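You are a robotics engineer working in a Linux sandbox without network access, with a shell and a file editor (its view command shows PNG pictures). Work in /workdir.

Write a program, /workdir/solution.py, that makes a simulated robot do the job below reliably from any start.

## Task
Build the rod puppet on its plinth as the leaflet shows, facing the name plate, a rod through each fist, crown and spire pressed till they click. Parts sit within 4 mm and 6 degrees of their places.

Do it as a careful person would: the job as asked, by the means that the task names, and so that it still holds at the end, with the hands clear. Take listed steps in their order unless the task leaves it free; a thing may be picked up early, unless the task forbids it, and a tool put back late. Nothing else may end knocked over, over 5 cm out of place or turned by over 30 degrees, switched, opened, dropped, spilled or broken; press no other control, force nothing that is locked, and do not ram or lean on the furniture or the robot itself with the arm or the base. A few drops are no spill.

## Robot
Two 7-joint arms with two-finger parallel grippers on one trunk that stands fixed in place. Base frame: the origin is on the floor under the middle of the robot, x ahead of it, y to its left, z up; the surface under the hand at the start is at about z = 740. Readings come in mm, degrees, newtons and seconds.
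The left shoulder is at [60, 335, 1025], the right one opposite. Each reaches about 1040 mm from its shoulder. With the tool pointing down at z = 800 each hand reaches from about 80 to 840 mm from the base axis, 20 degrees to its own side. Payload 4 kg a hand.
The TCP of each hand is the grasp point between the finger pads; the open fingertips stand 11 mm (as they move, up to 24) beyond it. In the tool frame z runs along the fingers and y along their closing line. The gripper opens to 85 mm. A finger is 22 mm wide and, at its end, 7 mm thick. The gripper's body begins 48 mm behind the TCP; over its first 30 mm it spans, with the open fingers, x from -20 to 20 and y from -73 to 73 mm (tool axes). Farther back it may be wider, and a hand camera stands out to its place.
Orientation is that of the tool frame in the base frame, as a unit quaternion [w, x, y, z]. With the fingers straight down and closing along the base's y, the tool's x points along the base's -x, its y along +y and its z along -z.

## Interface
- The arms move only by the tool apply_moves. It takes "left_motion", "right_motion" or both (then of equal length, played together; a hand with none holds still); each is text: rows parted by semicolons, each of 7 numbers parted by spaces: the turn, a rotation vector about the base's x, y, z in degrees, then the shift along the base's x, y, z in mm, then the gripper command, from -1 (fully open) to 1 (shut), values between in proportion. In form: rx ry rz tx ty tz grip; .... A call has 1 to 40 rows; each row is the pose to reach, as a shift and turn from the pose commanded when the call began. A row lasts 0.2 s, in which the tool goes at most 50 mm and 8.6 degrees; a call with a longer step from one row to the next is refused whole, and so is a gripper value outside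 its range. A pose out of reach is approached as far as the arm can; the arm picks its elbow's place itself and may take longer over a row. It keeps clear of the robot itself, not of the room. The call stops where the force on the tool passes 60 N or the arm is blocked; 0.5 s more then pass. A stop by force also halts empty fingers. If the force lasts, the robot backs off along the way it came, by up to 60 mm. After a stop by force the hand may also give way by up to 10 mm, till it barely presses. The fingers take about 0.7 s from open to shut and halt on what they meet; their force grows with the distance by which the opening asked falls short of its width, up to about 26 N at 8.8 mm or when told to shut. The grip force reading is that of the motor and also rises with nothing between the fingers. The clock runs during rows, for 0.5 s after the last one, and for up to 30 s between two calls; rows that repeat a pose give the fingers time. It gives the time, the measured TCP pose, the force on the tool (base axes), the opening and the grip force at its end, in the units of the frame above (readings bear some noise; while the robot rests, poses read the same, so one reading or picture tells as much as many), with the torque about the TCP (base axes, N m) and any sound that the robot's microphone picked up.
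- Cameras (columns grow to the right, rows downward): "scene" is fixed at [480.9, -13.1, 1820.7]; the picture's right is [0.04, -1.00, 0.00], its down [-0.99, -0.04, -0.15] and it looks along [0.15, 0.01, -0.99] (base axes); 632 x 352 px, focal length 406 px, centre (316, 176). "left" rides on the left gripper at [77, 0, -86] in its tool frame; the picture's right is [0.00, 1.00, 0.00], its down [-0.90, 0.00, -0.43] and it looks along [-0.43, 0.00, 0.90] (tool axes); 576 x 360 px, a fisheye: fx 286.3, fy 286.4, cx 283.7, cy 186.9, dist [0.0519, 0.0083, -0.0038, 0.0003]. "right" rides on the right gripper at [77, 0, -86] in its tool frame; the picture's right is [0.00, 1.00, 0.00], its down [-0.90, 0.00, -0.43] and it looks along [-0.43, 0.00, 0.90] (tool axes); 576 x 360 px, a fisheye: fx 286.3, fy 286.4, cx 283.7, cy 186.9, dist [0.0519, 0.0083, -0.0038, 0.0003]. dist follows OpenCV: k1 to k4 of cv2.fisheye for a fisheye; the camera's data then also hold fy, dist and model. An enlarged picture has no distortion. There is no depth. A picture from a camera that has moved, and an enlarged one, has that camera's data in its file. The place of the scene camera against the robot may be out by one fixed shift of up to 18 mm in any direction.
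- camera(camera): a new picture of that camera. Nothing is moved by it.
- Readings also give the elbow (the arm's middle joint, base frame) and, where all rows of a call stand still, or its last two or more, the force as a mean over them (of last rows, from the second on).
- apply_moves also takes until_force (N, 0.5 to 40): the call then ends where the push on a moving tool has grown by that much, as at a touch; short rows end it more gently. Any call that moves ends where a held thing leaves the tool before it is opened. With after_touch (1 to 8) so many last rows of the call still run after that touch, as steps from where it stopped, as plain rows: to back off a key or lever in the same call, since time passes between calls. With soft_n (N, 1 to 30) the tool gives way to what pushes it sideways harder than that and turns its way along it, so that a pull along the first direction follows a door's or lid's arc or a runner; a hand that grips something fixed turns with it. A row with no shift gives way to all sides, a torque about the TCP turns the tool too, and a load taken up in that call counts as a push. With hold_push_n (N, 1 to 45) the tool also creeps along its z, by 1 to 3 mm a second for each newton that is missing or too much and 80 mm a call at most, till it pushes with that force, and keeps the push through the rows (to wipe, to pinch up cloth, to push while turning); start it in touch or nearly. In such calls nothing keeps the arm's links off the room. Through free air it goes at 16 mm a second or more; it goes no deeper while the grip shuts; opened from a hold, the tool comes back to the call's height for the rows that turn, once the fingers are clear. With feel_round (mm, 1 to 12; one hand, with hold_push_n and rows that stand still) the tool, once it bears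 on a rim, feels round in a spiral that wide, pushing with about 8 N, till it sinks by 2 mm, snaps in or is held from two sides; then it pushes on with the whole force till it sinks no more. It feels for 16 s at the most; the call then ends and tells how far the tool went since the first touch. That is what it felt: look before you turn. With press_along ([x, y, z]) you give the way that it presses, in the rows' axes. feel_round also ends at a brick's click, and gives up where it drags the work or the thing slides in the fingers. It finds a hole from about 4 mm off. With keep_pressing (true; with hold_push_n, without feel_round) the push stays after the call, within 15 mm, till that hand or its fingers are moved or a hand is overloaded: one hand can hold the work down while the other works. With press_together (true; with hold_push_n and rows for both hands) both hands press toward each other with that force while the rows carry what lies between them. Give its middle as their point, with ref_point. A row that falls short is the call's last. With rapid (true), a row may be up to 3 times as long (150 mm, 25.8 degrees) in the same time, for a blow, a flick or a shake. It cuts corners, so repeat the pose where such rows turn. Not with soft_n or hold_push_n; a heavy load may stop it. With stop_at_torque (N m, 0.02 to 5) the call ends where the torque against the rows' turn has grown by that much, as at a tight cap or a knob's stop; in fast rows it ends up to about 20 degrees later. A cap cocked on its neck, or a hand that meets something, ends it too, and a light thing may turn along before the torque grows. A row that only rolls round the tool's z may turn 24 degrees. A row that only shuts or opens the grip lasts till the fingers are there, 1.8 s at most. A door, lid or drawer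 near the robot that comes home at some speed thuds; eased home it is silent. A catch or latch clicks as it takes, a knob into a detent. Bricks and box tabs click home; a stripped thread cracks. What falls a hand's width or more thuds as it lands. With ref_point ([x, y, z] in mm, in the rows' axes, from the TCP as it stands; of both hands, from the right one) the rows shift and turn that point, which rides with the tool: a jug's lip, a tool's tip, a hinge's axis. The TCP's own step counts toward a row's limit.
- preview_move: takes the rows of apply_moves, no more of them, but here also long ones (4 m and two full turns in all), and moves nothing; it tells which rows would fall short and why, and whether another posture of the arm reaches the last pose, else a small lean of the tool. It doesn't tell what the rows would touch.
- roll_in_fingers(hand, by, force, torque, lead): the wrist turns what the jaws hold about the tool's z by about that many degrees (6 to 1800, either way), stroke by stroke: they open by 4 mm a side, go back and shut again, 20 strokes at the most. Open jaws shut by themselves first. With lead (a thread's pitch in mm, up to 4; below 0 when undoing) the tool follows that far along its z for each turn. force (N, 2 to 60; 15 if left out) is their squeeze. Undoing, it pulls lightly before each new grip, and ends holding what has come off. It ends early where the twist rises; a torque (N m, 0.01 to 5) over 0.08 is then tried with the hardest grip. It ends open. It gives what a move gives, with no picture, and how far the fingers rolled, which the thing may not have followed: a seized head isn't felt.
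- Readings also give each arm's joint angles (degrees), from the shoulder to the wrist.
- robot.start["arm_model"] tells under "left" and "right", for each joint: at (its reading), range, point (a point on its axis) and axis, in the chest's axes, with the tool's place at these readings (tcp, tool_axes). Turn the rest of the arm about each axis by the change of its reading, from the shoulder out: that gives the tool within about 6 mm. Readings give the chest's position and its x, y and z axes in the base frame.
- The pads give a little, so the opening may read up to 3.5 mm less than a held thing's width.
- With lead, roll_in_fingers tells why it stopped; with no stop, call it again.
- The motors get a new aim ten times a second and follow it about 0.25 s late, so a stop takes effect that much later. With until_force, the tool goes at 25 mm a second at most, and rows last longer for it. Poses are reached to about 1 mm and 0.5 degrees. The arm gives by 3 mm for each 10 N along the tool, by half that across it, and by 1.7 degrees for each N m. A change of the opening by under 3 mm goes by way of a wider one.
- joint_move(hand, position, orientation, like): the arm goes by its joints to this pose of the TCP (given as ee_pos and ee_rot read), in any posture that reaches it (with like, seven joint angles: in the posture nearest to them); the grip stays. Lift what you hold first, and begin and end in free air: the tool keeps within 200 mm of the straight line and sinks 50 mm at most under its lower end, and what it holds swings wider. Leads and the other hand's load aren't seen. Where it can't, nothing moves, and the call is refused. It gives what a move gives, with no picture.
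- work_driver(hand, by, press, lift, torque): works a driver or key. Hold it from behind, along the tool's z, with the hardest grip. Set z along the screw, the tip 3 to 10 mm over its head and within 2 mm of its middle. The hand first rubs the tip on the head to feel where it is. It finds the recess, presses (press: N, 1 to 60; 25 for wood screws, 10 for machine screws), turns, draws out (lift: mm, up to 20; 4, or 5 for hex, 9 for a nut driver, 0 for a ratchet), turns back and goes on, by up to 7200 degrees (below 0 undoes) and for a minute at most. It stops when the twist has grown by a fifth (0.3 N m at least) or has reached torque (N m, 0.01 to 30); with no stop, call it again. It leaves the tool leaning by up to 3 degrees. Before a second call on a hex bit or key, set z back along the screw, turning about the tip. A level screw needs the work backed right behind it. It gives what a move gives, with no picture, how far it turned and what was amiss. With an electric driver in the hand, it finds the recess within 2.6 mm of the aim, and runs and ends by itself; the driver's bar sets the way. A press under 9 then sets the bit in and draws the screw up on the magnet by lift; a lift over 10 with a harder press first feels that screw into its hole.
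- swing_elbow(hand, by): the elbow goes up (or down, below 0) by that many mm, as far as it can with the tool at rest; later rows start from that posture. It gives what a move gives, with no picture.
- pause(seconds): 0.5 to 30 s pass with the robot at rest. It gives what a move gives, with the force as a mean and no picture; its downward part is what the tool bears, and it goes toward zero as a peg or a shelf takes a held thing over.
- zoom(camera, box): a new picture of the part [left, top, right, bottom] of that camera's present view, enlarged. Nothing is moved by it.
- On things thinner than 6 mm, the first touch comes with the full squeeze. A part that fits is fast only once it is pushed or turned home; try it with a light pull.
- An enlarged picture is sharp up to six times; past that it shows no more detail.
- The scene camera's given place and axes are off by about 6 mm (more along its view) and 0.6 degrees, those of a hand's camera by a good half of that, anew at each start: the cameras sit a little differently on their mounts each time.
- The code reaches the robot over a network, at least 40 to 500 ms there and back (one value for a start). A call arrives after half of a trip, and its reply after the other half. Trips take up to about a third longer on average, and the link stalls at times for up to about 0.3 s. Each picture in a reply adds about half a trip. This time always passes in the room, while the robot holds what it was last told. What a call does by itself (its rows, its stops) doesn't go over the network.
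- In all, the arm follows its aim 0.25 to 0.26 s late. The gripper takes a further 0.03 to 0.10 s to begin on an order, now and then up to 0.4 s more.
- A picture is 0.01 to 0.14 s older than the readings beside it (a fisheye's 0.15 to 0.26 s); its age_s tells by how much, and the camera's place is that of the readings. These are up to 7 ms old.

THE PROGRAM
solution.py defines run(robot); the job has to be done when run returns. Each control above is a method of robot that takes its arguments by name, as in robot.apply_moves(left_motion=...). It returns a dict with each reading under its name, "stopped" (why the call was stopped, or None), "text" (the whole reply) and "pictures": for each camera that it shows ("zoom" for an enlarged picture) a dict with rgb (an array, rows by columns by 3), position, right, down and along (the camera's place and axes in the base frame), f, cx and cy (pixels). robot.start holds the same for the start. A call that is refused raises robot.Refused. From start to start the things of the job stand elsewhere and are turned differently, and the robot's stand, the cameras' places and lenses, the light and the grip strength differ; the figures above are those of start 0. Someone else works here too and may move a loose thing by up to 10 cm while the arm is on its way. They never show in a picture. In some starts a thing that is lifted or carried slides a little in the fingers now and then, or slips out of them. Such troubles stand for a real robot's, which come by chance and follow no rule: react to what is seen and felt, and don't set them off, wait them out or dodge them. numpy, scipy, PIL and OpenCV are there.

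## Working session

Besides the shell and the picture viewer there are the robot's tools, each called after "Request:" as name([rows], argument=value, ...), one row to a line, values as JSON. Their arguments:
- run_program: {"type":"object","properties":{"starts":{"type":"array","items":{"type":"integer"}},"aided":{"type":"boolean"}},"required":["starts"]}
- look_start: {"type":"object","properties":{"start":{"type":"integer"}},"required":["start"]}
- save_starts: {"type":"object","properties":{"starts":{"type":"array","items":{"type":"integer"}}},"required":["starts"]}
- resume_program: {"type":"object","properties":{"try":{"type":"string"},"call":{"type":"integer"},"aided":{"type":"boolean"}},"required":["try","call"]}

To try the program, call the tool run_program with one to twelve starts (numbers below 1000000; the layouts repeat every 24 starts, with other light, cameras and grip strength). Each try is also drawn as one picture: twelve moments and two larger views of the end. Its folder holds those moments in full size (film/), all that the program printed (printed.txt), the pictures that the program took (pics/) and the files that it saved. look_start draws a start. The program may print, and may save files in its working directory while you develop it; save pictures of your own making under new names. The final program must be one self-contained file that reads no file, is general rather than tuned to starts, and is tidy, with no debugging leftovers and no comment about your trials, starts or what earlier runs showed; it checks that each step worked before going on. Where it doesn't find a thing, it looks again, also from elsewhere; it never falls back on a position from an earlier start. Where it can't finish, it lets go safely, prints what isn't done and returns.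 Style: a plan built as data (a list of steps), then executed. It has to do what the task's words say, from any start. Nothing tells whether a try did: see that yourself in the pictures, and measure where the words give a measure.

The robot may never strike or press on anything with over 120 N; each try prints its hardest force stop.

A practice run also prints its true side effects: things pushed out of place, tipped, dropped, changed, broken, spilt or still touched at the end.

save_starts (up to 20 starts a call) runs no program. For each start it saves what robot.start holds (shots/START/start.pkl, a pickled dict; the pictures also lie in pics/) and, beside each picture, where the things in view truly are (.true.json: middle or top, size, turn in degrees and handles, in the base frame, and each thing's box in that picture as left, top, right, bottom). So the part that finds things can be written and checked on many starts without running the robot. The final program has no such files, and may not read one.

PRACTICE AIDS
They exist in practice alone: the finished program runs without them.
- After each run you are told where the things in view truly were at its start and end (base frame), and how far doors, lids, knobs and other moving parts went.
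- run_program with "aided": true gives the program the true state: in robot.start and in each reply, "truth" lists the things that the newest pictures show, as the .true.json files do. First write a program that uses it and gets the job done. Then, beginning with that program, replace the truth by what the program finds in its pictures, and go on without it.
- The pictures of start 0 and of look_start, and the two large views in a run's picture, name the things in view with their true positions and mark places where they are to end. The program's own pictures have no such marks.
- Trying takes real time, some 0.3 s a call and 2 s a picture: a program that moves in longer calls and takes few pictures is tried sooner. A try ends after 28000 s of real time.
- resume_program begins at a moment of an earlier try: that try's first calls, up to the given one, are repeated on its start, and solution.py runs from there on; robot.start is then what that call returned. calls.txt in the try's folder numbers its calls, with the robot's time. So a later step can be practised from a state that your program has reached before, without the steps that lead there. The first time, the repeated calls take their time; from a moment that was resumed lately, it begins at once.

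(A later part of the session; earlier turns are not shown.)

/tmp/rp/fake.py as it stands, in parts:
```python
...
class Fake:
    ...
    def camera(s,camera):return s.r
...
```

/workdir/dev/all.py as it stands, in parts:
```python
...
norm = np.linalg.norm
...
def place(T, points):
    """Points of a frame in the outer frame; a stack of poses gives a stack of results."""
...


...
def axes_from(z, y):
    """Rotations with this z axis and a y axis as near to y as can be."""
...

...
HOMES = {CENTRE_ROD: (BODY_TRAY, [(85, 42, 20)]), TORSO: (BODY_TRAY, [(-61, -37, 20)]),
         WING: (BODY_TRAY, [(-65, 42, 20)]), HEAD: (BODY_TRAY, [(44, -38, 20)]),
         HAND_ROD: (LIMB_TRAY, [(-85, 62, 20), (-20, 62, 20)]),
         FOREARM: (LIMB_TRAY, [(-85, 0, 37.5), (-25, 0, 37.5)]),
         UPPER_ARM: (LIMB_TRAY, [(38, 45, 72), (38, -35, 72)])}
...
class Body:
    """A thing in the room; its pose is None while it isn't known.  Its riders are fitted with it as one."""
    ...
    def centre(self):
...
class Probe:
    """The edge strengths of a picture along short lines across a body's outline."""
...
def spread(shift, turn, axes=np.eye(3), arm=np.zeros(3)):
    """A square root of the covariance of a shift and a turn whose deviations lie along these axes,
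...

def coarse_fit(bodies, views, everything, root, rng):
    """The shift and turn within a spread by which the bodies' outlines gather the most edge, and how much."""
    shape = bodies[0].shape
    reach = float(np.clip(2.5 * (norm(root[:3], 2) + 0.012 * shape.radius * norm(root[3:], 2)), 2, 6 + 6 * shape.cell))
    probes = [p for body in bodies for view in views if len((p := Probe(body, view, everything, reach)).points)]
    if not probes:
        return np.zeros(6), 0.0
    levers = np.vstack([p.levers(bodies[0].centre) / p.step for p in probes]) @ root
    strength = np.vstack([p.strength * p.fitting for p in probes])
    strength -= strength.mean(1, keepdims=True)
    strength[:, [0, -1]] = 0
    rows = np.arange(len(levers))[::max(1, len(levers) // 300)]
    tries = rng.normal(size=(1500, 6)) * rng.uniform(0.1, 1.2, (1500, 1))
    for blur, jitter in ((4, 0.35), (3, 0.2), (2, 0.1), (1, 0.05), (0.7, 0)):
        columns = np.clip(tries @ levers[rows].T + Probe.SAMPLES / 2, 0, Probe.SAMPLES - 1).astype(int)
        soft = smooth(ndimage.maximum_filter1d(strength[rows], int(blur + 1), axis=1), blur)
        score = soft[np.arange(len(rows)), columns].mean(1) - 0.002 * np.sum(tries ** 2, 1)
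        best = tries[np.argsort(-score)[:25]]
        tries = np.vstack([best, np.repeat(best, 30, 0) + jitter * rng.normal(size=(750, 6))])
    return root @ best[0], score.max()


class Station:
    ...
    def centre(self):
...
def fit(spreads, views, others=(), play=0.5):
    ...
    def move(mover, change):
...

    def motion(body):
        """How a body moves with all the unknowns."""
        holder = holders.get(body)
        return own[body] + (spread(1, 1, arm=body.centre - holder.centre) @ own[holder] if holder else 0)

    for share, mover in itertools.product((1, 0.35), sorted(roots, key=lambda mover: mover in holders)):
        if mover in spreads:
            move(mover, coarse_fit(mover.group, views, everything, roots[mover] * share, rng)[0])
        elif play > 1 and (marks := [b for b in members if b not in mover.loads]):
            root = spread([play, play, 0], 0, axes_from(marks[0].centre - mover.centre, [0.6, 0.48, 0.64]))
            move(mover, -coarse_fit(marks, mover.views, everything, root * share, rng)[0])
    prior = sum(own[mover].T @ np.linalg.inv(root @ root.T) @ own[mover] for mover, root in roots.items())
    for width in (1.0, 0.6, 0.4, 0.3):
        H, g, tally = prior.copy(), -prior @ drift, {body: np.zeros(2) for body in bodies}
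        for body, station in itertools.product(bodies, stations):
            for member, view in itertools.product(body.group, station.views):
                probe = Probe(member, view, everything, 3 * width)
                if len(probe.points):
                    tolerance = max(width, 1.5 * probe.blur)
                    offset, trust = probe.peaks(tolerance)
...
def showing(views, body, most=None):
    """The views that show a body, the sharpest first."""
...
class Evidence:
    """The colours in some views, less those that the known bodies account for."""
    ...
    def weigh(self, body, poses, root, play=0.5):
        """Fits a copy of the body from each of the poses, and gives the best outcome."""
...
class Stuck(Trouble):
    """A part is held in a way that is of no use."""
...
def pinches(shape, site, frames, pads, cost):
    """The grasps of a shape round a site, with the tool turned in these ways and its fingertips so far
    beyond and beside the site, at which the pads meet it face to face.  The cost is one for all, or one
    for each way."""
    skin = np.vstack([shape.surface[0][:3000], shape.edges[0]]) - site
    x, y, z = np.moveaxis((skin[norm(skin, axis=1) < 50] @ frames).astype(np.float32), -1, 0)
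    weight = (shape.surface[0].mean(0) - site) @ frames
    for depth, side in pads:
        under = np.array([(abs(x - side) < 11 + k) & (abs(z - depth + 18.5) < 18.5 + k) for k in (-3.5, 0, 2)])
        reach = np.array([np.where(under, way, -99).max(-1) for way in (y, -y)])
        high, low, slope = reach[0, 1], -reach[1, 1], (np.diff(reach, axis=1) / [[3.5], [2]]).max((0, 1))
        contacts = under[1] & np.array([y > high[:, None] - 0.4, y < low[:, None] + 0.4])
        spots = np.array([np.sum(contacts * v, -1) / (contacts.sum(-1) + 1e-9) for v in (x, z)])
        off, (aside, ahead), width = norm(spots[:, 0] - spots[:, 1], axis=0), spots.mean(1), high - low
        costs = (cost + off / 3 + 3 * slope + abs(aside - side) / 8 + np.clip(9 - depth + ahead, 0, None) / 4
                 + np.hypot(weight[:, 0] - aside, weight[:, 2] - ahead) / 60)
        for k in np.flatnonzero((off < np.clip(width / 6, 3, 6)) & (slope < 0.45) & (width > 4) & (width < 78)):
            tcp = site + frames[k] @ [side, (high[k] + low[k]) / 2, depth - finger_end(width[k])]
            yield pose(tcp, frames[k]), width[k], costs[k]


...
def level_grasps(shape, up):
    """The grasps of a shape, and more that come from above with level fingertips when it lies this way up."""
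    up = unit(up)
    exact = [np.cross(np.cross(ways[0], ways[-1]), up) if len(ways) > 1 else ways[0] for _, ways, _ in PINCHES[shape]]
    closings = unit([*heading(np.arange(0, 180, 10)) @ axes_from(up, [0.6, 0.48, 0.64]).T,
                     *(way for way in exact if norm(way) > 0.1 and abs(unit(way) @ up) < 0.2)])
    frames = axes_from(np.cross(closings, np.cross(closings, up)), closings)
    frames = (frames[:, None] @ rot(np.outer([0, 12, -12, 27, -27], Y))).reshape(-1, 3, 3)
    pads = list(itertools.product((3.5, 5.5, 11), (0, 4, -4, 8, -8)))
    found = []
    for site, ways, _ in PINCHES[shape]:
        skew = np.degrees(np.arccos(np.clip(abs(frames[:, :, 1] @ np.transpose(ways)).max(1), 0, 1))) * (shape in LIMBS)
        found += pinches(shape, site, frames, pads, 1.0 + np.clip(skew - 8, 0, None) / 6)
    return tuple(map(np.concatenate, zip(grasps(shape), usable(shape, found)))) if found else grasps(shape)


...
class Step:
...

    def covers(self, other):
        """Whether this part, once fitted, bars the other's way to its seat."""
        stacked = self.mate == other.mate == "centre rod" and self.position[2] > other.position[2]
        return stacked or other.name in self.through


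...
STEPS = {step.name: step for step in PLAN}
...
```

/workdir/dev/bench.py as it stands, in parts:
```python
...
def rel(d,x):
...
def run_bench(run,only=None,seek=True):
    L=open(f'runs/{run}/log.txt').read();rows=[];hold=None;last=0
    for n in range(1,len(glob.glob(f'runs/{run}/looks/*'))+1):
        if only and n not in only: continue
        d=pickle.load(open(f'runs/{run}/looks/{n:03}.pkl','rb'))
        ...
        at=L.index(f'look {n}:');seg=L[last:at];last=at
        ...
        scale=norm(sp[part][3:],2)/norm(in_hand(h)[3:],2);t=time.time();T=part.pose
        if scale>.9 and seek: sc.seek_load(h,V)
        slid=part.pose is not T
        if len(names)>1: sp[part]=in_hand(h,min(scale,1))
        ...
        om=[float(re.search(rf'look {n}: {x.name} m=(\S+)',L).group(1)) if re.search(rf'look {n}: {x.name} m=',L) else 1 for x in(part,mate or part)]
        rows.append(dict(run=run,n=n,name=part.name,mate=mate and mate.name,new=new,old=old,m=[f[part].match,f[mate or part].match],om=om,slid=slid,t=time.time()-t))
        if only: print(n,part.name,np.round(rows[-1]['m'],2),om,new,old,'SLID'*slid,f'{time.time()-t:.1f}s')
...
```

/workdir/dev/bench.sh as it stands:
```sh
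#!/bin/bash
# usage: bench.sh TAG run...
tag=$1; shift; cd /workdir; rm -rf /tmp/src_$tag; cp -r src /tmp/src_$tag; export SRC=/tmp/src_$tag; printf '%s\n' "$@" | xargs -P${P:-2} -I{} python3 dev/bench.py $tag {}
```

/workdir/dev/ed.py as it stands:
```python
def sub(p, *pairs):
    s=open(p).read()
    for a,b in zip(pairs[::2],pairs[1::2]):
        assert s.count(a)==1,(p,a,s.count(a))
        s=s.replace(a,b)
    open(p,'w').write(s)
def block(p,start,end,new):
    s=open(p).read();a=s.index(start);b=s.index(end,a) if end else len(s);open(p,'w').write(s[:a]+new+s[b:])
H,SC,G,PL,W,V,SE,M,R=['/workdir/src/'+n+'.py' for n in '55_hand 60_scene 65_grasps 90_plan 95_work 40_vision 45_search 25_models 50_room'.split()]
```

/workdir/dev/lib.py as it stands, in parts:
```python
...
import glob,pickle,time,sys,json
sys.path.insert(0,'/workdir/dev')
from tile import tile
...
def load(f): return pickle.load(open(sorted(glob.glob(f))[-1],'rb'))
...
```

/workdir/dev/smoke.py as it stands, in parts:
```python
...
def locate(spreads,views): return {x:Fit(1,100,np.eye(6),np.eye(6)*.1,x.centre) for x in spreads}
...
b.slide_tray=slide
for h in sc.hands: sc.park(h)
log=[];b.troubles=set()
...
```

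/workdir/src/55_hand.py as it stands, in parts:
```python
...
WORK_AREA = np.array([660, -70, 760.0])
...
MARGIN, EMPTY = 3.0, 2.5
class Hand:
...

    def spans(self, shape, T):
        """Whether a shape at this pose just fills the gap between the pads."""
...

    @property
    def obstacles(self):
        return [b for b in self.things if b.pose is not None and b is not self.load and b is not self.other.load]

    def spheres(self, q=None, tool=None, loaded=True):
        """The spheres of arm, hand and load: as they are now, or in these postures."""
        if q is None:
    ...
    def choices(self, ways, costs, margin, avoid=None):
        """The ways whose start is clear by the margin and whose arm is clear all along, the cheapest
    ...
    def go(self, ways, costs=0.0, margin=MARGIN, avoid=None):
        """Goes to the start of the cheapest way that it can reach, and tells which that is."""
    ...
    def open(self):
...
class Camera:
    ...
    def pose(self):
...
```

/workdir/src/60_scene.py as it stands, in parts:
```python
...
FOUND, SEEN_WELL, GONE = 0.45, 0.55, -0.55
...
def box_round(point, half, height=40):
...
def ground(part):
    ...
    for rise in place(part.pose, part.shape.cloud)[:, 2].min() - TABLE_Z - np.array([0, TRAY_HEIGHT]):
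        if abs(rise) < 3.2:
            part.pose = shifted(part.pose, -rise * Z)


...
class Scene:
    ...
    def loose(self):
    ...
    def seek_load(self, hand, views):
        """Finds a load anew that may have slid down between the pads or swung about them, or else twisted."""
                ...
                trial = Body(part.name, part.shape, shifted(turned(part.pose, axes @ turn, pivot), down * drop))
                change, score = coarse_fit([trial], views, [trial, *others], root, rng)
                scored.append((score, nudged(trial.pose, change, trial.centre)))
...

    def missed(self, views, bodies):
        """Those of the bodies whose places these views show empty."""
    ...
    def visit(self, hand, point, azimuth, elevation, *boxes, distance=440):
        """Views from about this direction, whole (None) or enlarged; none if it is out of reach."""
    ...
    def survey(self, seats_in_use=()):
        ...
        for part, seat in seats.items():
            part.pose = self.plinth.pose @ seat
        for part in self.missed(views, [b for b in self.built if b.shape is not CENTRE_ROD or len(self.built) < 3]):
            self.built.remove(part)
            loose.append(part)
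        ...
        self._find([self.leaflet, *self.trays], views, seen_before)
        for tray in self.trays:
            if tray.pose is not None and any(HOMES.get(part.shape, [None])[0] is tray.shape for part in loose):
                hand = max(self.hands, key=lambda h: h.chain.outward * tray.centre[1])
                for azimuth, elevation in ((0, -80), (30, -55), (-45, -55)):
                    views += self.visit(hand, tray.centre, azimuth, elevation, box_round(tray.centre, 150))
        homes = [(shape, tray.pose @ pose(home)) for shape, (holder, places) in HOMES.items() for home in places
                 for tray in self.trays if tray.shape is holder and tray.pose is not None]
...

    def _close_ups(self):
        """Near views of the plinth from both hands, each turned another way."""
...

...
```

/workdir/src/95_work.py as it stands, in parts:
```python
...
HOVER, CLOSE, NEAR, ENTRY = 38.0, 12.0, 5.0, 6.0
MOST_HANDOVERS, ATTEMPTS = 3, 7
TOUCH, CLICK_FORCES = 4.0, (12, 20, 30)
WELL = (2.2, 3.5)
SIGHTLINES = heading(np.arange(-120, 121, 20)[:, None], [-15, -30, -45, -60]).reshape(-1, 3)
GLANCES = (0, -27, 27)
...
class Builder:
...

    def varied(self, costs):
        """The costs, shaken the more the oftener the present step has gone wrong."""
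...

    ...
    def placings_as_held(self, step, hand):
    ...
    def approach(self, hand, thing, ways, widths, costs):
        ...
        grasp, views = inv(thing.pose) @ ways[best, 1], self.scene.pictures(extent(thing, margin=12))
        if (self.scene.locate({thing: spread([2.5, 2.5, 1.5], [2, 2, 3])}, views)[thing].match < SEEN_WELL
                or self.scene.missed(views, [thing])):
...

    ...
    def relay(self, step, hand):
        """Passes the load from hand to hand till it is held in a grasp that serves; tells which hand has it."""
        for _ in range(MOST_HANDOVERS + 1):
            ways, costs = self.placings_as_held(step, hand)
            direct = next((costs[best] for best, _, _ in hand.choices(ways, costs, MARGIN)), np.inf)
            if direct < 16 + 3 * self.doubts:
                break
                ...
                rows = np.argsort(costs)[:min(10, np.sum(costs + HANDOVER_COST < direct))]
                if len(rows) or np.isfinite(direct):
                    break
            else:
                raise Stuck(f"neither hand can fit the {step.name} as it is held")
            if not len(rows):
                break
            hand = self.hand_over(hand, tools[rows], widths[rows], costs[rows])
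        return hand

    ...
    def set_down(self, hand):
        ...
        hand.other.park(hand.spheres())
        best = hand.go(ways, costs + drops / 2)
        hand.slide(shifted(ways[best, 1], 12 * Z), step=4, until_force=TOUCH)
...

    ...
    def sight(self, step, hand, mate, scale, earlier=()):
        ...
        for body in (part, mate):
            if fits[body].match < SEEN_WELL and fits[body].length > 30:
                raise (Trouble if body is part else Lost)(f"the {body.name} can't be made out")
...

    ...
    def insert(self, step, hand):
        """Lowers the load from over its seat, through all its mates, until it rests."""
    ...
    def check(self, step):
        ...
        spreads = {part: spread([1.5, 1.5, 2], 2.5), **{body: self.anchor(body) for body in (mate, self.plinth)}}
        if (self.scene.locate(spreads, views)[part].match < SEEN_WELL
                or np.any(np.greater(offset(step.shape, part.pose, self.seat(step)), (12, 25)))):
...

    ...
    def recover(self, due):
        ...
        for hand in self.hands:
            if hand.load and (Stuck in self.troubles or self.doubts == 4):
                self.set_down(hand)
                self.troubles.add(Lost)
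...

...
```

```bash
cd /workdir; cat > /tmp/e2.py <<'E'
import sys;sys.path.insert(0,'/workdir/dev')
from ed import *
sub(SC,'abs(rise) < 3.2','abs(rise) < 2.8',
'''            part.pose = self.plinth.pose @ seat
        for part in self.missed(''','''            part.pose = self.plinth.pose @ seat
        self._follow_turns(views)
        for part in self.missed(''',
'''        for tray in self.trays:
            if tray.pose is not None and any(HOMES.get(part.shape, [None])[0] is tray.shape for part in loose):
                hand = max(self.hands, key=lambda h: h.chain.outward * tray.centre[1])
                for azimuth, elevation in ((0, -80), (30, -55), (-45, -55)):
                    views += self.visit(hand, tray.centre, azimuth, elevation, box_round(tray.centre, 150))
''','''        views += self._tray_views({part: before[part] for part in loose})
''',
'''    def _close_ups(self):''','''    def _tray_views(self, loose):
        """Views of the trays that may carry these parts.  The hands keep clear of the parts' last places."""
        views = []
        for part, last in loose.items():
            part.pose = last
        for tray in self.trays:
            if tray.pose is not None and any(HOMES.get(part.shape, [None])[0] is tray.shape for part in loose):
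                hand = max(self.hands, key=lambda h: h.chain.outward * tray.centre[1])
                for azimuth, elevation in ((0, -80), (30, -55), (-45, -55)):
                    views += self.visit(hand, tray.centre, azimuth, elevation, box_round(tray.centre, 150))
        for part in loose:
            part.pose = None
        return views

    def _follow_turns(self, views):
        """Finds how far each built part has turned about its foot, together with all that hangs on it."""
        for part in self.built:
            if not part.shape.round and (seen := showing(views, part, 5)):
                part.riders = [b for b in self.built if STEPS[b.name].hangs_on(part.name)]
                self.locate({part: spread(0.6, [0.5, 0.5, 7], arm=part.centre - part.pose[:3, 3])}, seen)
                part.riders = ()

    def _close_ups(self):''')
sub(PL,'''    def covers(self''','''    def hangs_on(self, name):
        """Whether this part turns along with the one so named."""
        return self.tenon and (self.mate == name or STEPS[self.mate].hangs_on(name))

    def covers(self''')
sub(G,'''        costs = (cost + off / 3 + 3 * slope + abs(aside - side) / 8 + np.clip(9 - depth + ahead, 0, None) / 4
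                 + np.hypot(weight[:, 0] - aside, weight[:, 2] - ahead) / 60)''',
'''        bite = depth - np.where(contacts, z, depth).min(-1).max(0)
        costs = (cost + off / 3 + 3 * slope + abs(aside - side) / 8 + np.clip(9 - depth + ahead, 0, None) / 4
                 + np.clip(8 - bite, 0, None) ** 2 / 3 + np.hypot(weight[:, 0] - aside, weight[:, 2] - ahead) / 60)''',
'np.clip(skew - 8, 0, None) / 6','np.clip(skew - 8, 0, None) / 4')
sub(W,'MOST_HANDOVERS, ATTEMPTS = 3, 7','MOST_HANDOVERS, ATTEMPTS = 3, 9',
'''        for _ in range(MOST_HANDOVERS + 1):
            ways, costs = self.placings_as_held(step, hand)
            direct = next((costs[best] for best, _, _ in hand.choices(ways, costs, MARGIN)), np.inf)
''','''        for passes in range(MOST_HANDOVERS + 1):
            ways, costs = self.placings_as_held(step, hand)
            direct = next((costs[best] for best, _, _ in hand.choices(ways, costs, MARGIN)), np.inf)
            direct += HOPELESS * (self.doubts == 4 and not passes)
''',
'''                if len(rows) or np.isfinite(direct):
                    break
            else:
                raise Stuck(f"neither hand can fit the {step.name} as it is held")
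            if not len(rows):
                break
''','''                if len(rows) or direct < HOPELESS:
                    break
            if not len(rows):
                if np.isinf(direct):
                    raise Stuck(f"neither hand can fit the {step.name} as it is held")
                break
''',
'WELL = (2.2, 3.5)\n','WELL, HOPELESS = (2.2, 3.5), 30\n',
'self.doubts == 4):\n                self.set_down','self.doubts == 6):\n                self.set_down',
'hand.go(ways, costs + drops / 2)','hand.go(ways, costs + drops / 2 + norm(places - WORK_AREA, axis=1) / 60)',
'''    def varied(self''','''    @property
    def seen_well(self):
        """The match that will do: the less the oftener the present step has gone wrong."""
        return max(SEEN_WELL - 0.05 * self.doubts, FOUND)

    def varied(self''',
'[thing].match < SEEN_WELL','[thing].match < self.seen_well',
'fits[body].match < SEEN_WELL','fits[body].match < self.seen_well',
'[part].match < SEEN_WELL','[part].match < self.seen_well')
E
python3 /tmp/e2.py; sed -i 's/sc.park(h)/h.park()/g' dev/smoke.py; cat dev/smoke.py dev/par.sh; ls runs/026_start113/ | head -30;  python3 dev/bsum.py st1 list
```

```text
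# plans the whole job on a kinematic robot with perfect vision
from real import *
import lib,traceback
n=int(sys.argv[1]);robot=Fake(n);b=Builder(robot);sc=b.scene;set_real(sc,n)
def locate(spreads,views): return {x:Fit(1,100,np.eye(6),np.eye(6)*.1,x.centre) for x in spreads}
sc.locate=locate;sc.missed=lambda *a:[];sc.pictures=lambda *a:[]
sc.survey=lambda *a:None;sc.seek_load=lambda *a:None
Evidence.weigh=lambda s,b,P,*a:Find(1,1,1,P[0])
st=b.slide_tray
def slide(tray,T):log.append(f'TRAY {(T-tray.pose)[:2,3].round()} {rotvec(T[:3,:3]@tray.pose[:3,:3].T)[2]:.0f}');st(tray,T)
b.slide_tray=slide
for h in sc.hands: h.park()
log=[];b.troubles=set()
grip=b.grip
def g(hand,part,grasp,width,*a,**k):
    robot.grip=width;robot.r['heard']='snap';log.append(f"{hand.side[0]} at{grasp[:3,3].round(0)} z{grasp[:3,2].round(1)} y{grasp[:3,1].round(1)} w{width:.0f}".replace('. ',' ').replace('  ',' '));return grip(hand,part,grasp,width,*a,**k)
b.grip=g
lib.ATTEMPTS=3;b.check=lambda s:setattr(b.bodies[s.name],"pose",b.seat(s))
att=b.attempt
def attempt(step):
    try: att(step)
    except Trouble as e: print('   ',type(e).__name__,'>'.join(f'{f.name}:{f.lineno}' for f in traceback.extract_tb(e.__traceback__)[2:]));raise
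b.attempt=attempt
_route=Hand._route;cnt=[0]
def route(h,goal,*a):
    t=time.time();r=_route(h,goal,*a);cnt[0]+=1
    if r is None or len(r)>2:
        pickle.dump(dict(n=n,side=h.side,goal=goal,a=a,r=r,t=time.time()-t,poses={x.name:x.pose for x in sc.things+[sc.unseen]},hands={x.side:(x.q,x.tool,x.width,x.load and x.load.name,x.hold) for x in sc.hands}),open(f'/tmp/routes/{n}_{sys.argv[2]}_{cnt[0]:03}.pkl','wb'))
    return r
Hand._route=route
only=[int(a) for a in sys.argv[2].split(',')] if len(sys.argv)>2 else range(15)
for k,step in enumerate(PLAN):
    if k>max(only): break
    if k not in only:
        [h.park() for h in sc.hands if norm(h.tool[:2,3]-sc.plinth.pose[:2,3])<250];p=b.bodies[step.name];p.pose=b.seat(step);sc.built.append(p);continue
    t=time.time();t0=robot.r['time_s'];log.clear()
    try: b.carry_out(step)
    except Trouble as e:
        print('FAILED',e);p=b.bodies[step.name];p.pose=b.seat(step);sc.built.append(p)
        for h in sc.hands:h.load=None
    print(f"{n} {step.name:16} cpu {time.time()-t:3.0f} sim {robot.r['time_s']-t0:4.0f}",' | '.join(log),flush=True)
import resource;print('total',robot.r['time_s'],'cpu',time.process_time(),'mem',resource.getrusage(0).ru_maxrss//1024)
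#!/bin/bash
# usage: par.sh STEPS starts...
steps=$1; shift; cd /workdir; printf '%s\n' "$@" | xargs -P2 -I{} sh -c "timeout 500 python3 dev/smoke.py {} $steps > /tmp/sm{}.txt 2>&1"; for s in "$@"; do grep -v ^total /tmp/sm$s.txt | sed 's/-0 /0 /g; s/\[ /[/g; s/  */ /g; s/\.\]/]/g'; done
calls.txt
film
film.png
log.txt
looks
pics
printed.txt
scene1.pkl
scene2.pkl
scene3.pkl
scene4.pkl
scene5.pkl
scene6.pkl
solution.py
state_00.pkl
state_01.pkl
state_02.pkl
state_03.pkl
state_04.pkl
state_05.pkl
state_06.pkl
state_07.pkl
visits.pkl
visits2.pkl
visits3.pkl
visits4.pkl
visits5.pkl
visits6.pkl
st1 old 99 xy med 0.88 >2: 12 >3: 6 | z med 0.52 >2: 2 | ang>3: 6 >6: 1 | match [0.771, 0.852] <.55: [6 0] <.65: [19  2] 
st1 new 99 xy med 0.62 >2: 8 >3: 5 | z med 0.48 >2: 4 | ang>3: 1 >6: 0 | match [0.79, 0.854] <.55: [1 0] <.65: [7 2] slid 10 t 4.0
start100 7 skirt | centre rod [0.71, 0.97] [ 1.2 -0.4 -2.5] 1 old [0.9, 0.95] [-0.6 -0.2  0. ] 0 
start100 17 torso | centre rod [0.79, 0.87] [-3.2 -0.1  3.2] 1 old [0.82, 0.97] [-1.9  0.4  1. ] 1 
start100 25 wing | torso [0.81, 0.83] [ 0.2 -3.4 -1.7] 0 old [0.85, 0.82] [ 0.6 -0.7 -0.3] 0 
start100 26 wing | torso [0.66, 0.82] [-0.1 -4.2 -0.8] 2 old [0.85, 0.8] [-0.2 -0.5  0.3] 1 
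start100 49 left upper arm | torso [0.54, 0.82] [-0.8 -3.8  3.5] 4 old [0.55, 0.58] [ 0.2 -1.3  1.2] 3 SLID
start100 64 right forearm | right upper arm [0.69, 0.7] [ 3.1  2.1 -0.3] 1 old [0.65, 0.71] [ 2.6  2.  -0.2] 1 SLID
start97 31 collar | centre rod [0.79, 0.77] [-0.2  2.4  0.8] 1 old [0.8, 0.77] [0.2 0.9 0.4] 1 
```

```bash
cd /workdir; grep -E "look (5|6|7|8|16|17|24|25|26):" runs/026_start100/log.txt | cut -c1-170; python3 dev/bench.py x 026_start100 5,6,7,8; python3 dev/bench.py x 026_start100 24,25,26
```

```text
   # look 5: skirt m=0.94 L=653 d=[ 0.8 -0.3  0.1] r=[-0.  -0.1  1.3] E=[-1.1  0.6  1.2] tilt 0/0
   # look 6: skirt m=0.89 L=1024 d=[-0.  -0.4 -0.1] r=[ 0.1  0.  -2.2] E=[-1.5 -0.3  1. ] tilt 0/0
   # look 6: centre rod m=0.96 L=506 d=[-0. -0. -0.] r=[ 0.  -0.   0.2] E=[-0.6  0.5  0.4] tilt 0/0
   # look 7: skirt m=0.90 L=1025 d=[-0.  -0.3 -0. ] r=[ 0.   0.2 -0.4] E=[-1.2  0.   0.5] tilt 0/0
   # look 7: centre rod m=0.95 L=458 d=[ 0.1 -0.2 -0. ] r=[ 0.1 -0.   0. ] E=[-0.6  0.2  0.5] tilt 0/0
   # look 8: skirt m=0.91 L=1865 d=[ 0.2 -0.   0.1] r=[ 0.1  0.1 -0.1] E=[-1.  -0.   0.6] tilt 0/0
   # look 8: centre rod m=0.96 L=899 d=[ 0.2 -0.   0.1] r=[0.  0.1 0.1] E=[-0.6  0.2  0.7] tilt 0/0
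   # look 16: torso m=0.82 L=1675 d=[ 0.1 -0.6  0. ] r=[ 0.9  0.8 -0.5] E=[-0.9  0.   0.3] yaw+0 tilt 1/0
   # look 16: centre rod m=0.96 L=277 d=[0.4 0.4 0. ] r=[-0.2  0.2  0.3] E=[ 0.3 -0.2 -0.1] tilt 0/0
   # look 17: torso m=0.82 L=1647 d=[ 0.1 -0.  -0.1] r=[-0.3  0.   0.3] E=[-1.3  0.3  1. ] yaw-0 tilt 0/1
   # look 17: centre rod m=0.97 L=260 d=[ 0.4 -0.2  0. ] r=[0.1 0.2 0.1] E=[ 0.7 -0.1  0. ] tilt 1/0
   # look 24: wing m=0.85 L=837 d=[-0.3 -1.5  0.8] r=[-1.2  1.   0.1] E=[-1.  -0.4 -0.4] yaw+0 tilt 1/1
   # look 24: torso m=0.87 L=882 d=[-1.7  0.4  0.2] r=[-0.3  0.2 -1.2] E=[-1.2  0.   0.3] yaw-1 tilt 0/0
   # look 24: plinth m=0.89 L=452 d=[-1.4  0.4 -0.1] r=[0.  0.  0.1] E=[-1.5  0.3  0. ] yaw+1 tilt 0/0
   # look 25: wing m=0.85 L=860 d=[-0.2 -0.2 -0.3] r=[-0.2  0.3  0.1] E=[-1.  -0.5  0.1] yaw+0 tilt 1/1
   # look 25: torso m=0.82 L=959 d=[-0.6  0.1  0.3] r=[-0.2  0.   0.2] E=[-1.6  0.1  0.4] yaw-1 tilt 0/0
   # look 26: wing m=0.85 L=1543 d=[-0.2  0.3  0.8] r=[ 1.  -0.4  0.3] E=[-2.  -0.9  0.5] yaw+1 tilt 1/1
   # look 26: torso m=0.80 L=1705 d=[-0.4 -0.6  0.2] r=[-0.1 -0.2  0.6] E=[-1.8 -0.4  0.2] yaw+0 tilt 0/0
6 skirt [0.85 0.97] [0.89, 0.96] (array([ 0.24, -0.91,  0.11]), np.float64(0.09014125577836411)) (array([-0.86, -0.75,  0.51]), np.float64(0.3155594868379122))  11.9s
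7 skirt [0.71 0.97] [0.9, 0.95] (array([ 1.22, -0.43, -2.47]), np.float64(0.5224257720855562)) (array([-0.58, -0.23,  0.03]), np.float64(0.4326563133582189))  1.1s
8 skirt [0.84 0.97] [0.91, 0.96] (array([ 0.54, -0.1 , -1.06]), np.float64(0.5286378385272188)) (array([-0.37, -0.26, -0.09]), np.float64(0.41962292613285773))  2.0s
24 wing [0.85 0.89] [0.85, 0.87] (array([ 0.4 , -0.68, -0.71]), np.float64(0.4711575448063938)) (array([ 0.28, -0.48, -0.68]), np.float64(0.47051481574144716))  7.2s
25 wing [0.81 0.83] [0.85, 0.82] (array([ 0.23, -3.45, -1.72]), np.float64(0.3538834133437092)) (array([ 0.6 , -0.65, -0.31]), np.float64(0.4972559281492295))  1.6s
26 wing [0.66 0.82] [0.85, 0.8] (array([-0.07, -4.22, -0.75]), np.float64(1.7145927228092717)) (array([-0.15, -0.55,  0.31]), np.float64(0.8658351517031804))  3.4s
```

```bash
cd /workdir; cat > /tmp/d1.py <<'E'
import sys;sys.path.insert(0,'/workdir/dev')
from bench import *
import lib
cf=lib.coarse_fit
def spy(bodies,views,ev,root,rng):
    r=cf(bodies,views,ev,root,rng);print('   coarse',[b.name for b in bodies],{v.camera.hand.side for v in views},r[0].round(1),round(r[1],3));return r
lib.coarse_fit=spy
run_bench(sys.argv[1],[int(a) for a in sys.argv[2].split(',')],seek=False)
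E
python3 /tmp/d1.py 026_start100 7; python3 /tmp/d1.py 026_start100 25; python3 dev/v.py 026_start100 7 after; python3 dev/bsum.py st1 list
```

```text
   coarse ['centre rod'] {'right', 'left'} [ 0.5  1.9 -0.5 -0.9 -0.2 -0. ] 0.457
   coarse ['plinth'] {'right', 'left'} [ 1.   0.9 -0.6  0.  -0.  -0.2] 0.252
   coarse ['centre rod', 'plinth'] {'left'} [-2.1 -1.  -0.2  0.   0.   0. ] 0.399
   coarse ['skirt', 'centre rod', 'plinth'] {'right'} [0.1 0.1 0.6 0.  0.  0. ] 0.246
   coarse ['skirt'] {'right', 'left'} [-0.4  0.1 -0.  -0.2 -0.3 -0.2] 0.146
   coarse ['centre rod'] {'right', 'left'} [ 0.   0.2  0.1 -0.2 -0.   0.1] 0.433
   coarse ['plinth'] {'right', 'left'} [ 0.4 -0.2 -0.1 -0.  -0.  -0. ] 0.28
   coarse ['centre rod', 'plinth'] {'left'} [-0.3  0.2 -0.   0.   0.   0. ] 0.352
   coarse ['skirt', 'centre rod', 'plinth'] {'right'} [-0. -0. -0.  0.  0.  0.] 0.206
   coarse ['skirt'] {'right', 'left'} [-0.1 -0.1 -0.4 -0.1 -0.1 -0.4] 0.123
7 skirt [0.74 0.95] [0.9, 0.95] (array([0.55, 1.14, 0.01]), np.float64(0.44202208689686096)) (array([-0.58, -0.23,  0.03]), np.float64(0.4326563133582189))  4.4s
   coarse ['torso'] {'left', 'right'} [-1.2  0.  -0.1 -0.   0.1  0.3] 0.231
   coarse ['plinth'] {'left', 'right'} [-0.9  0.4 -0.3  0.   0.   0.3] 0.291
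   coarse ['wing', 'torso', 'plinth'] {'left'} [-0.4  0.1 -0.1  0.   0.   0. ] 0.284
   coarse ['torso', 'plinth'] {'right'} [1.  3.1 2.2 0.  0.  0. ] 0.069
   coarse ['wing'] {'left', 'right'} [ 0.5  0.3  0.4  0.3  0.1 -0.4] 0.316
   coarse ['torso'] {'left', 'right'} [ 0.3 -0.2  0.  -0.1  0.   0.2] 0.228
   coarse ['plinth'] {'left', 'right'} [ 0.2 -0.3 -0.  -0.  -0.  -0. ] 0.233
   coarse ['wing', 'torso', 'plinth'] {'left'} [-0.  0.  0.  0.  0.  0.] 0.268
   coarse ['torso', 'plinth'] {'right'} [-0.5  1.4  0.6  0.   0.   0. ] 0.079
   coarse ['wing'] {'left', 'right'} [-0.4  0.3  0.2  0.4  0.4  0.4] 0.259
25 wing [0.81 0.82] [0.85, 0.82] (array([ 0.12, -4.31, -2.28]), np.float64(0.28923858142300674)) (array([ 0.6 , -0.65, -0.31]), np.float64(0.4972559281492295))  7.4s
st1 old 99 xy med 0.88 >2: 12 >3: 6 | z med 0.52 >2: 2 | ang>3: 6 >6: 1 | match [0.771, 0.852] <.55: [6 0] <.65: [19  2] 
st1 new 99 xy med 0.62 >2: 8 >3: 5 | z med 0.48 >2: 4 | ang>3: 1 >6: 0 | match [0.79, 0.854] <.55: [1 0] <.65: [7 2] slid 10 t 4.0
start100 7 skirt | centre rod [0.71, 0.97] [ 1.2 -0.4 -2.5] 1 old [0.9, 0.95] [-0.6 -0.2  0. ] 0 
start100 17 torso | centre rod [0.79, 0.87] [-3.2 -0.1  3.2] 1 old [0.82, 0.97] [-1.9  0.4  1. ] 1 
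start100 25 wing | torso [0.81, 0.83] [ 0.2 -3.4 -1.7] 0 old [0.85, 0.82] [ 0.6 -0.7 -0.3] 0 
start100 26 wing | torso [0.66, 0.82] [-0.1 -4.2 -0.8] 2 old [0.85, 0.8] [-0.2 -0.5  0.3] 1 
start100 49 left upper arm | torso [0.54, 0.82] [-0.8 -3.8  3.5] 4 old [0.55, 0.58] [ 0.2 -1.3  1.2] 3 SLID
start100 64 right forearm | right upper arm [0.69, 0.7] [ 3.1  2.1 -0.3] 1 old [0.65, 0.71] [ 2.6  2.  -0.2] 1 SLID
start97 31 collar | centre rod [0.79, 0.77] [-0.2  2.4  0.8] 1 old [0.8, 0.77] [0.2 0.9 0.4] 1 
```

View /workdir/dev/t.png

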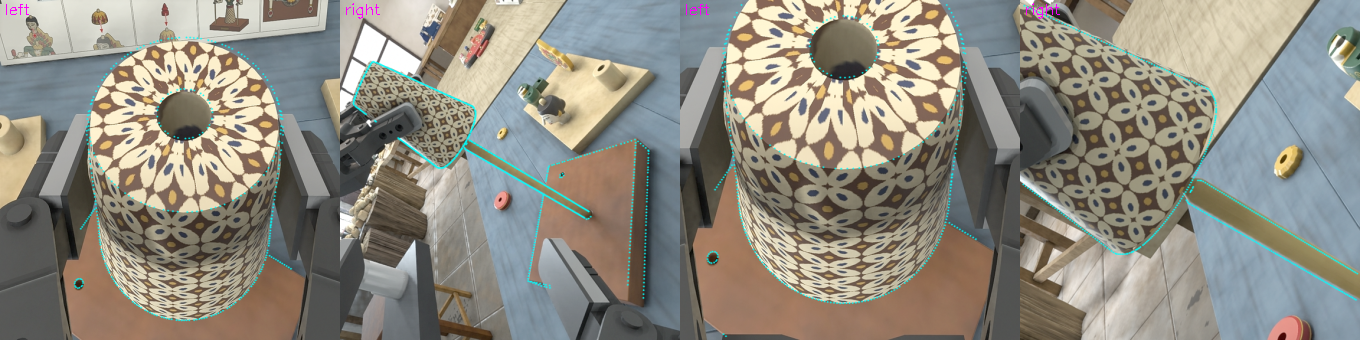

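```bash
cd /workdir; cat > /tmp/e3.py <<'E'
import sys;sys.path.insert(0,'/workdir/dev')
from ed import *
block(V,'def coarse_fit(','    strength = np.vstack([p.strength','''def coarse_fit(pairs, everything, root, rng, opposed=()):
    """The shift and turn within a spread by which outlines gather the most edge, and how much.  Each pair is
    a body and a view in which it moves; in the opposed ones it is the view that moves."""
    first = [*pairs, *opposed][0][0]
    reach = 2.5 * (norm(root[:3], 2) + 0.012 * first.shape.radius * norm(root[3:], 2))
    reach = float(np.clip(reach, 2, 6 + 6 * first.shape.cell))
    probes = {p: sign for sign, some in ((1, pairs), (-1, opposed)) for pair in some
              if len((p := Probe(*pair, everything, reach)).points)}
    if not probes:
        return np.zeros(6), 0.0
    levers = np.vstack([sign * p.levers(first.centre) / p.step for p, sign in probes.items()]) @ root
''')
sub(V,'''soft[np.arange(len(rows)), columns].mean(1) - 0.002 * np.sum(tries ** 2, 1)''','''soft[np.arange(len(rows)), columns].mean(1) - max(0.002, 0.8 / len(levers)) * np.sum(tries ** 2, 1)''',
'''            move(mover, coarse_fit(mover.group, views, everything, roots[mover] * share, rng)[0])
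        elif play > 1 and (marks := [b for b in members if b not in mover.loads]):
            root = spread([play, play, 0], 0, axes_from(marks[0].centre - mover.centre, [0.6, 0.48, 0.64]))
            move(mover, -coarse_fit(marks, mover.views, everything, root * share, rng)[0])
''','''            move(mover, coarse_fit(list(itertools.product(mover.group, views)), everything, roots[mover] * share, rng)[0])
        elif play > 1 and len(stations) > 1:
            carried = [(load, view) for load in mover.loads for view in views if view not in mover.views]
            passed = [(member, view) for member in members for view in mover.views if member not in mover.loads]
            move(mover, coarse_fit(carried, everything, spread(play * share, 0), rng, passed)[0])
''')
sub(SC,'coarse_fit([trial], views, [trial, *others], root, rng)','coarse_fit([(trial, view) for view in views], [trial, *others], root, rng)')
E
python3 /tmp/e3.py; grep -n "coarse_fit" src/*.py | cut -c1-80; python3 dev/bench.py x 026_start100 6,7,8; python3 dev/bench.py x 026_start100 16,17;python3 dev/bench.py x 026_start100 24,25,26; ls /tmp/bench/st1; cat /tmp/bench_st1.out
```

```text
src/40_vision.py:287:def coarse_fit(pairs, everything, root, rng, opposed=()):
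src/40_vision.py:356:            move(mover, coarse_fit(list(itertools.product(m
src/40_vision.py:360:            move(mover, coarse_fit(carried, everything, spr
src/60_scene.py:99:                change, score = coarse_fit([(trial, view) for
6 skirt [0.9  0.97] [0.89, 0.96] (array([-0.04, -0.88,  0.42]), np.float64(0.051356656336661095)) (array([-0.86, -0.75,  0.51]), np.float64(0.3155594868379122))  11.2s
7 skirt [0.91 0.95] [0.9, 0.95] (array([ 0.19, -0.47, -0.02]), np.float64(0.5261060668590682)) (array([-0.58, -0.23,  0.03]), np.float64(0.4326563133582189))  1.8s
8 skirt [0.91 0.97] [0.91, 0.96] (array([ 0.1 , -0.22,  1.23]), np.float64(0.5258522466269618)) (array([-0.37, -0.26, -0.09]), np.float64(0.41962292613285773))  3.4s
16 torso [0.82 0.96] [0.82, 0.96] (array([-0.57, -0.23,  0.5 ]), np.float64(1.1060006228639134)) (array([-1.2 ,  0.22,  0.37]), np.float64(1.0567496778051138))  15.6s
17 torso [0.79 0.96] [0.82, 0.97] (array([-0.37, -0.12,  3.56]), np.float64(0.5620574926319519)) (array([-1.92,  0.44,  0.98]), np.float64(0.5819662477307967))  2.1s
24 wing [0.85 0.89] [0.85, 0.87] (array([ 0.36, -0.88, -0.76]), np.float64(0.4221073858475426)) (array([ 0.28, -0.48, -0.68]), np.float64(0.47051481574144716))  17.8s
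25 wing [0.83 0.81] [0.85, 0.82] (array([ 0.65, -0.8 , -0.32]), np.float64(0.4515851190919875)) (array([ 0.6 , -0.65, -0.31]), np.float64(0.4972559281492295))  1.4s
26 wing [0.85 0.81] [0.85, 0.8] (array([-0.17, -0.59,  0.31]), np.float64(0.7603999328893565)) (array([-0.15, -0.55,  0.31]), np.float64(0.8658351517031804))  7.5s
026_start100.pkl
026_start101.pkl
026_start97.pkl
```

```bash
cd /workdir; pkill -f "bench.py st1"; pkill xargs; python3 - <<'E'
import sys;sys.path.insert(0,'/workdir/dev')
from ed import *
sub('/workdir/dev/bench.py','''        if scale>.9 and seek: sc.seek_load(h,V)
''','''        finds=[];weigh=Evidence.weigh
        def spy(s,body,poses,*a):
            f=weigh(s,body,poses,*a)
            if f.pose is not None:
                e,ti,ya=rel(d,Body('',body.shape,f.pose));finds.append(dict(q=f.quality,m=f.match,c=f.colour,e=e,a=max(ti,ya),way=norm(place(f.pose-T,body.shape.landmarks),axis=1).mean(),spans=h.spans(body.shape,f.pose)))
            return f
        Evidence.weigh=spy;e0=rel(d,part)
        if scale>.9 and seek: sc.seek_load(h,V)
        Evidence.weigh=weigh
''','slid=slid,','slid=slid,finds=finds,e0=e0,')
E
dev/bench.sh st2 026_start111 026_start115 026_start100 026_start113 026_start101 026_start97 025_start89 025_start72 025_start94 > /tmp/bench_st2.out 2>&1; python3 dev/bsum.py st2 list
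```

```text
Still running in the background as job /tmp/bash_jobs.1000/123e8805d085 (pid 8615).
```

```bash
cd /workdir; awk '/===== 7/,0' runs/026_start113/log.txt | grep -vE "zoom|pause|joint_move|camera" | cut -c1-210 | head -40; cat dev/t35.py; python3 dev/t35.py 026_start113 visits.pkl "right upper arm" 700,-380,770
```

```text
   # ===== 7 right upper arm  call 636 sim 1299 real 1597 cpu 400 mem 435
   # > pickings right upper arm
   # > watch left
637 1303s apply_moves L 2r 0.0 0.0 0.0 0.0 0.0 0.0 -1.0 -> [690.8, 94.7, 894.4] [-0.3, -0.5, 0.1] 85.1 
   # look 44: right upper arm m=0.86 L=510 d=[-0.7  0.4 -0. ] r=[ 3.5  2.1 -0.4] E=[-0.4  1.5  1.9] yaw-0 tilt 90/90
   # grasp at [ 8. 19. 15.] z=[-0.05 -0.97 -0.23] y=[-0.99  0.08 -0.15] w=31.9; world z=[ 0.13  0.19 -0.97]
   # > grip right right upper arm
652 1334s apply_moves R 6r 3.5 2.1 -0.4 5.3 0.6 -24.3 0.0 -> [677.8, -418.7, 827.3] [-0.1, 0.1, 0.9] 41.7 
653 1336s apply_moves R 8r 0.0 0.0 0.0 4.0 6.1 -31.1 0.0 5 -> [681.0, -412.6, 795.9] [0.7, 0.4, -0.1] 41.7 
654 1337s apply_moves R 5r 0.0 0.0 0.0 1.4 1.1 -7.6 0.0 5 -> [682.8, -412.5, 788.6] [-0.2, -0.1, 0.1] 41.7 
655 1339s apply_moves R 2r 0.0 0.0 0.0 0.0 0.0 0.0 1.0 -> [682.7, -413.9, 792.5] [-2.3, -1.2, 6.6] 25.3 
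656 1341s apply_moves R 4r 0.0 0.0 0.0 0.0 0.0 0.0 0.0 -> [682.8, -413.9, 792.2] [-0.1, -0.1, 1.2] 42.3 
657 1343s apply_moves R 6r 0.0 0.0 0.0 -5.5 -7.3 38.7 0.0 -> [677.1, -419.5, 828.2] [0.0, -0.4, -0.4] 42.3 
   # !! grip Lost the fingers didn't close on the right upper arm
   # > recover
658 1344s apply_moves R 2r 0.0 0.0 0.0 0.0 0.0 0.0 -1.0 -> [677.1, -419.4, 828.1] [-0.5, -0.4, -0.2] 85.2 
   # surveyed; missing: []
   # < recover cpu 27
   # > pickings right upper arm
   # < pickings cpu 6
   # > watch left
   # look 45: right upper arm m=0.85 L=498 d=[-1.1  0.4  0.2] r=[-1.5  1.5 -0.6] E=[-0.5  1.8  1.8] yaw+0 tilt 90/90
   # grasp at [ 6. 19. 13.] z=[ 0.04 -0.99 -0.16] y=[-0.97 -0.   -0.25] w=31.3; world z=[ 0.15  0.1  -0.98]
   # > grip right right upper arm
726 1490s apply_moves R 5r -1.5 1.5 -0.6 4.6 5.4 -22.8 0.0 -> [681.2, -413.2, 827.7] [0.0, 0.0, 0.5] 41.1 
727 1493s apply_moves R 9r 0.0 0.0 0.0 4.6 3.1 -31.5 0.0 5 -> [686.6, -409.3, 796.4] [0.1, -0.1, 0.8] 41.1 
728 1494s apply_moves R 6r 0.0 0.0 0.0 1.3 0.7 -7.9 0.0 5 -> [687.9, -408.7, 788.3] [0.6, 0.0, 1.1] 41.1 
729 1496s apply_moves R 2r 0.0 0.0 0.0 0.0 0.0 0.0 1.0 -> [687.6, -409.4, 788.7] [-0.1, -2.1, 1.9] 28.4 
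730 1498s apply_moves R 12r 0.0 0.0 0.0 0.0 0.0 65.0 1.0 -> [688.1, -408.9, 817.6] [-1.1, 0.5, 0.2] 0.2 {'stopped': 'stopped in row 7 (right hand): the held thing left the tool; the commanded pose is now the me
   # > recover
731 1500s apply_moves R 2r 0.0 0.0 0.0 0.0 0.0 0.0 -1.0 -> [687.9, -408.9, 817.7] [-0.5, -0.2, 0.7] 85.1 
   # surveyed; missing: []
   # < recover cpu 35
   # > pickings right upper arm
   # !! pickings NoWay no hand can pick up the right upper arm
   # < pickings cpu 5
   # > make_room right upper arm
   # !! make_room Lost no hand can get at the right upper arm
   # > recover
   # surveyed; missing: []
from replay import *
run=sys.argv[1];rec=load(f'runs/{run}/{sys.argv[2]}');name=sys.argv[3]
A=rec['after'];P=np.array(sys.argv[4].split(','),float)
cams={n:Cam0(n) for n in('left','right')}
V=[]
for vis in rec['visits']:
    for d in vis: V.append(unpack(d))
S=SHAPES[name]
ims=[]
V=[v for v in V if v.holds(v.project(P[None]),20).all()]
V.sort(key=lambda v:-v.lens['f']/norm(P-v.eye))
B=[Body(name,S,A[name])] if A[name] is not None else []
for v in V[:6]:
    s=norm(P-v.eye)/v.lens['f'];h=70/s;m=v.project(P[None])[0];k=330/(2*h)
    im=overlay(v,B,s=k);ims.append(cv2.getRectSubPix(im,(330,330),tuple((m*k).tolist())))
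im=np.vstack([np.hstack(ims[:3]),np.hstack((ims+ims)[3:6])]);cv2.imwrite('dev/t.png',im[...,::-1])
print(A[name])
[[  -0.85    0.04    0.52  758.42]
 [   0.52   -0.08    0.85 -465.84]
 [   0.07    1.      0.05  768.12]
 [   0.      0.      0.      1.  ]]
```

```bash
cd /workdir; python3 dev/t35.py 026_start113 visits.pkl "left upper arm" 700,-410,770; python3 - <<'E'
import pickle,numpy as np
np.set_printoptions(suppress=True,precision=1)
for k in (1,3,4,5):
    d=pickle.load(open(f'/workdir/runs/026_start113/scene{k}.pkl','rb'))['poses']
    print(k,[(n,d[n][:3,3].round().tolist()) for n in d if d[n] is not None and ('arm' in n or 'tray' in n or 'hand' in n)])
E
```

```text
[[   0.85   -0.01   -0.52  697.5 ]
 [  -0.52   -0.02   -0.85 -408.05]
 [  -0.      1.     -0.03  769.6 ]
 [   0.      0.      0.      1.  ]]
1 [('limb tray', [689.0, -394.0, 740.0]), ('body tray', [756.0, 236.0, 740.0]), ('left upper arm', [698.0, -408.0, 770.0]), ('right upper arm', [758.0, -466.0, 768.0]), ('left forearm', [688.0, -309.0, 778.0]), ('right forearm', [650.0, -391.0, 775.0]), ('left hand rod', [751.0, -374.0, 760.0]), ('right hand rod', [750.0, -309.0, 760.0])]
3 [('limb tray', [690.0, -394.0, 740.0]), ('body tray', [756.0, 236.0, 740.0]), ('left upper arm', [666.0, -28.0, 934.0]), ('right upper arm', [693.0, -396.0, 769.0]), ('left forearm', [688.0, -309.0, 779.0]), ('right forearm', [650.0, -391.0, 775.0]), ('left hand rod', [751.0, -374.0, 761.0]), ('right hand rod', [751.0, -309.0, 761.0])]
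4 [('limb tray', [690.0, -392.0, 740.0]), ('body tray', [756.0, 236.0, 740.0]), ('left upper arm', [666.0, -28.0, 934.0]), ('right upper arm', [683.0, -393.0, 769.0]), ('left forearm', [651.0, -389.0, 775.0]), ('right forearm', [687.0, -306.0, 779.0]), ('left hand rod', [750.0, -306.0, 761.0]), ('right hand rod', [750.0, -370.0, 761.0])]
5 [('limb tray', [690.0, -391.0, 740.0]), ('body tray', [757.0, 236.0, 740.0]), ('left upper arm', [666.0, -28.0, 934.0]), ('right upper arm', [683.0, -394.0, 770.0]), ('left forearm', [687.0, -307.0, 780.0]), ('right forearm', [650.0, -389.0, 775.0]), ('left hand rod', [750.0, -370.0, 761.0]), ('right hand rod', [750.0, -305.0, 761.0])]
```

View /workdir/dev/t.png

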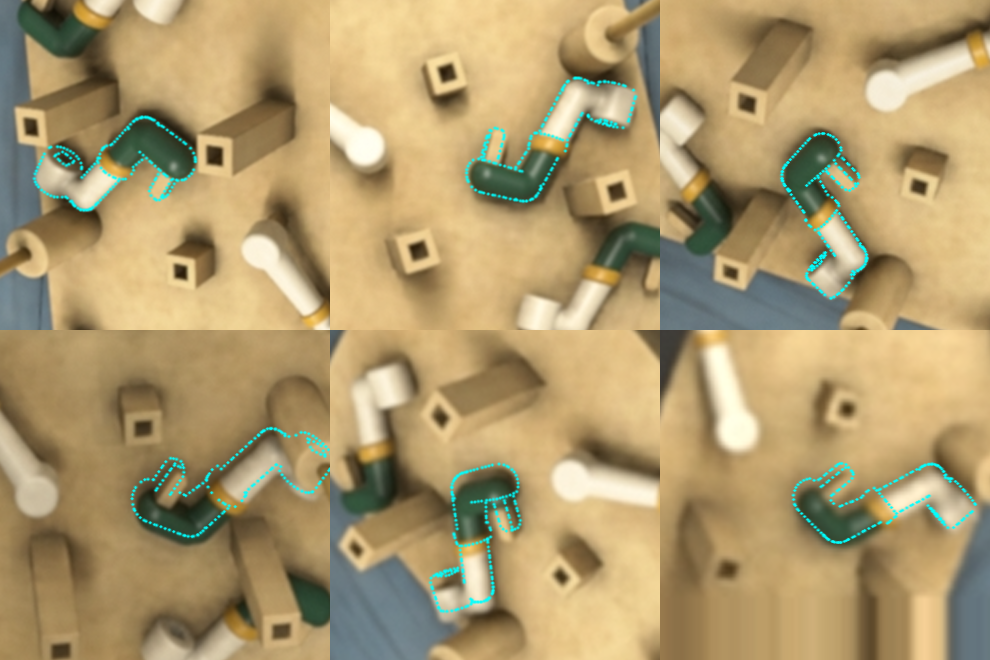

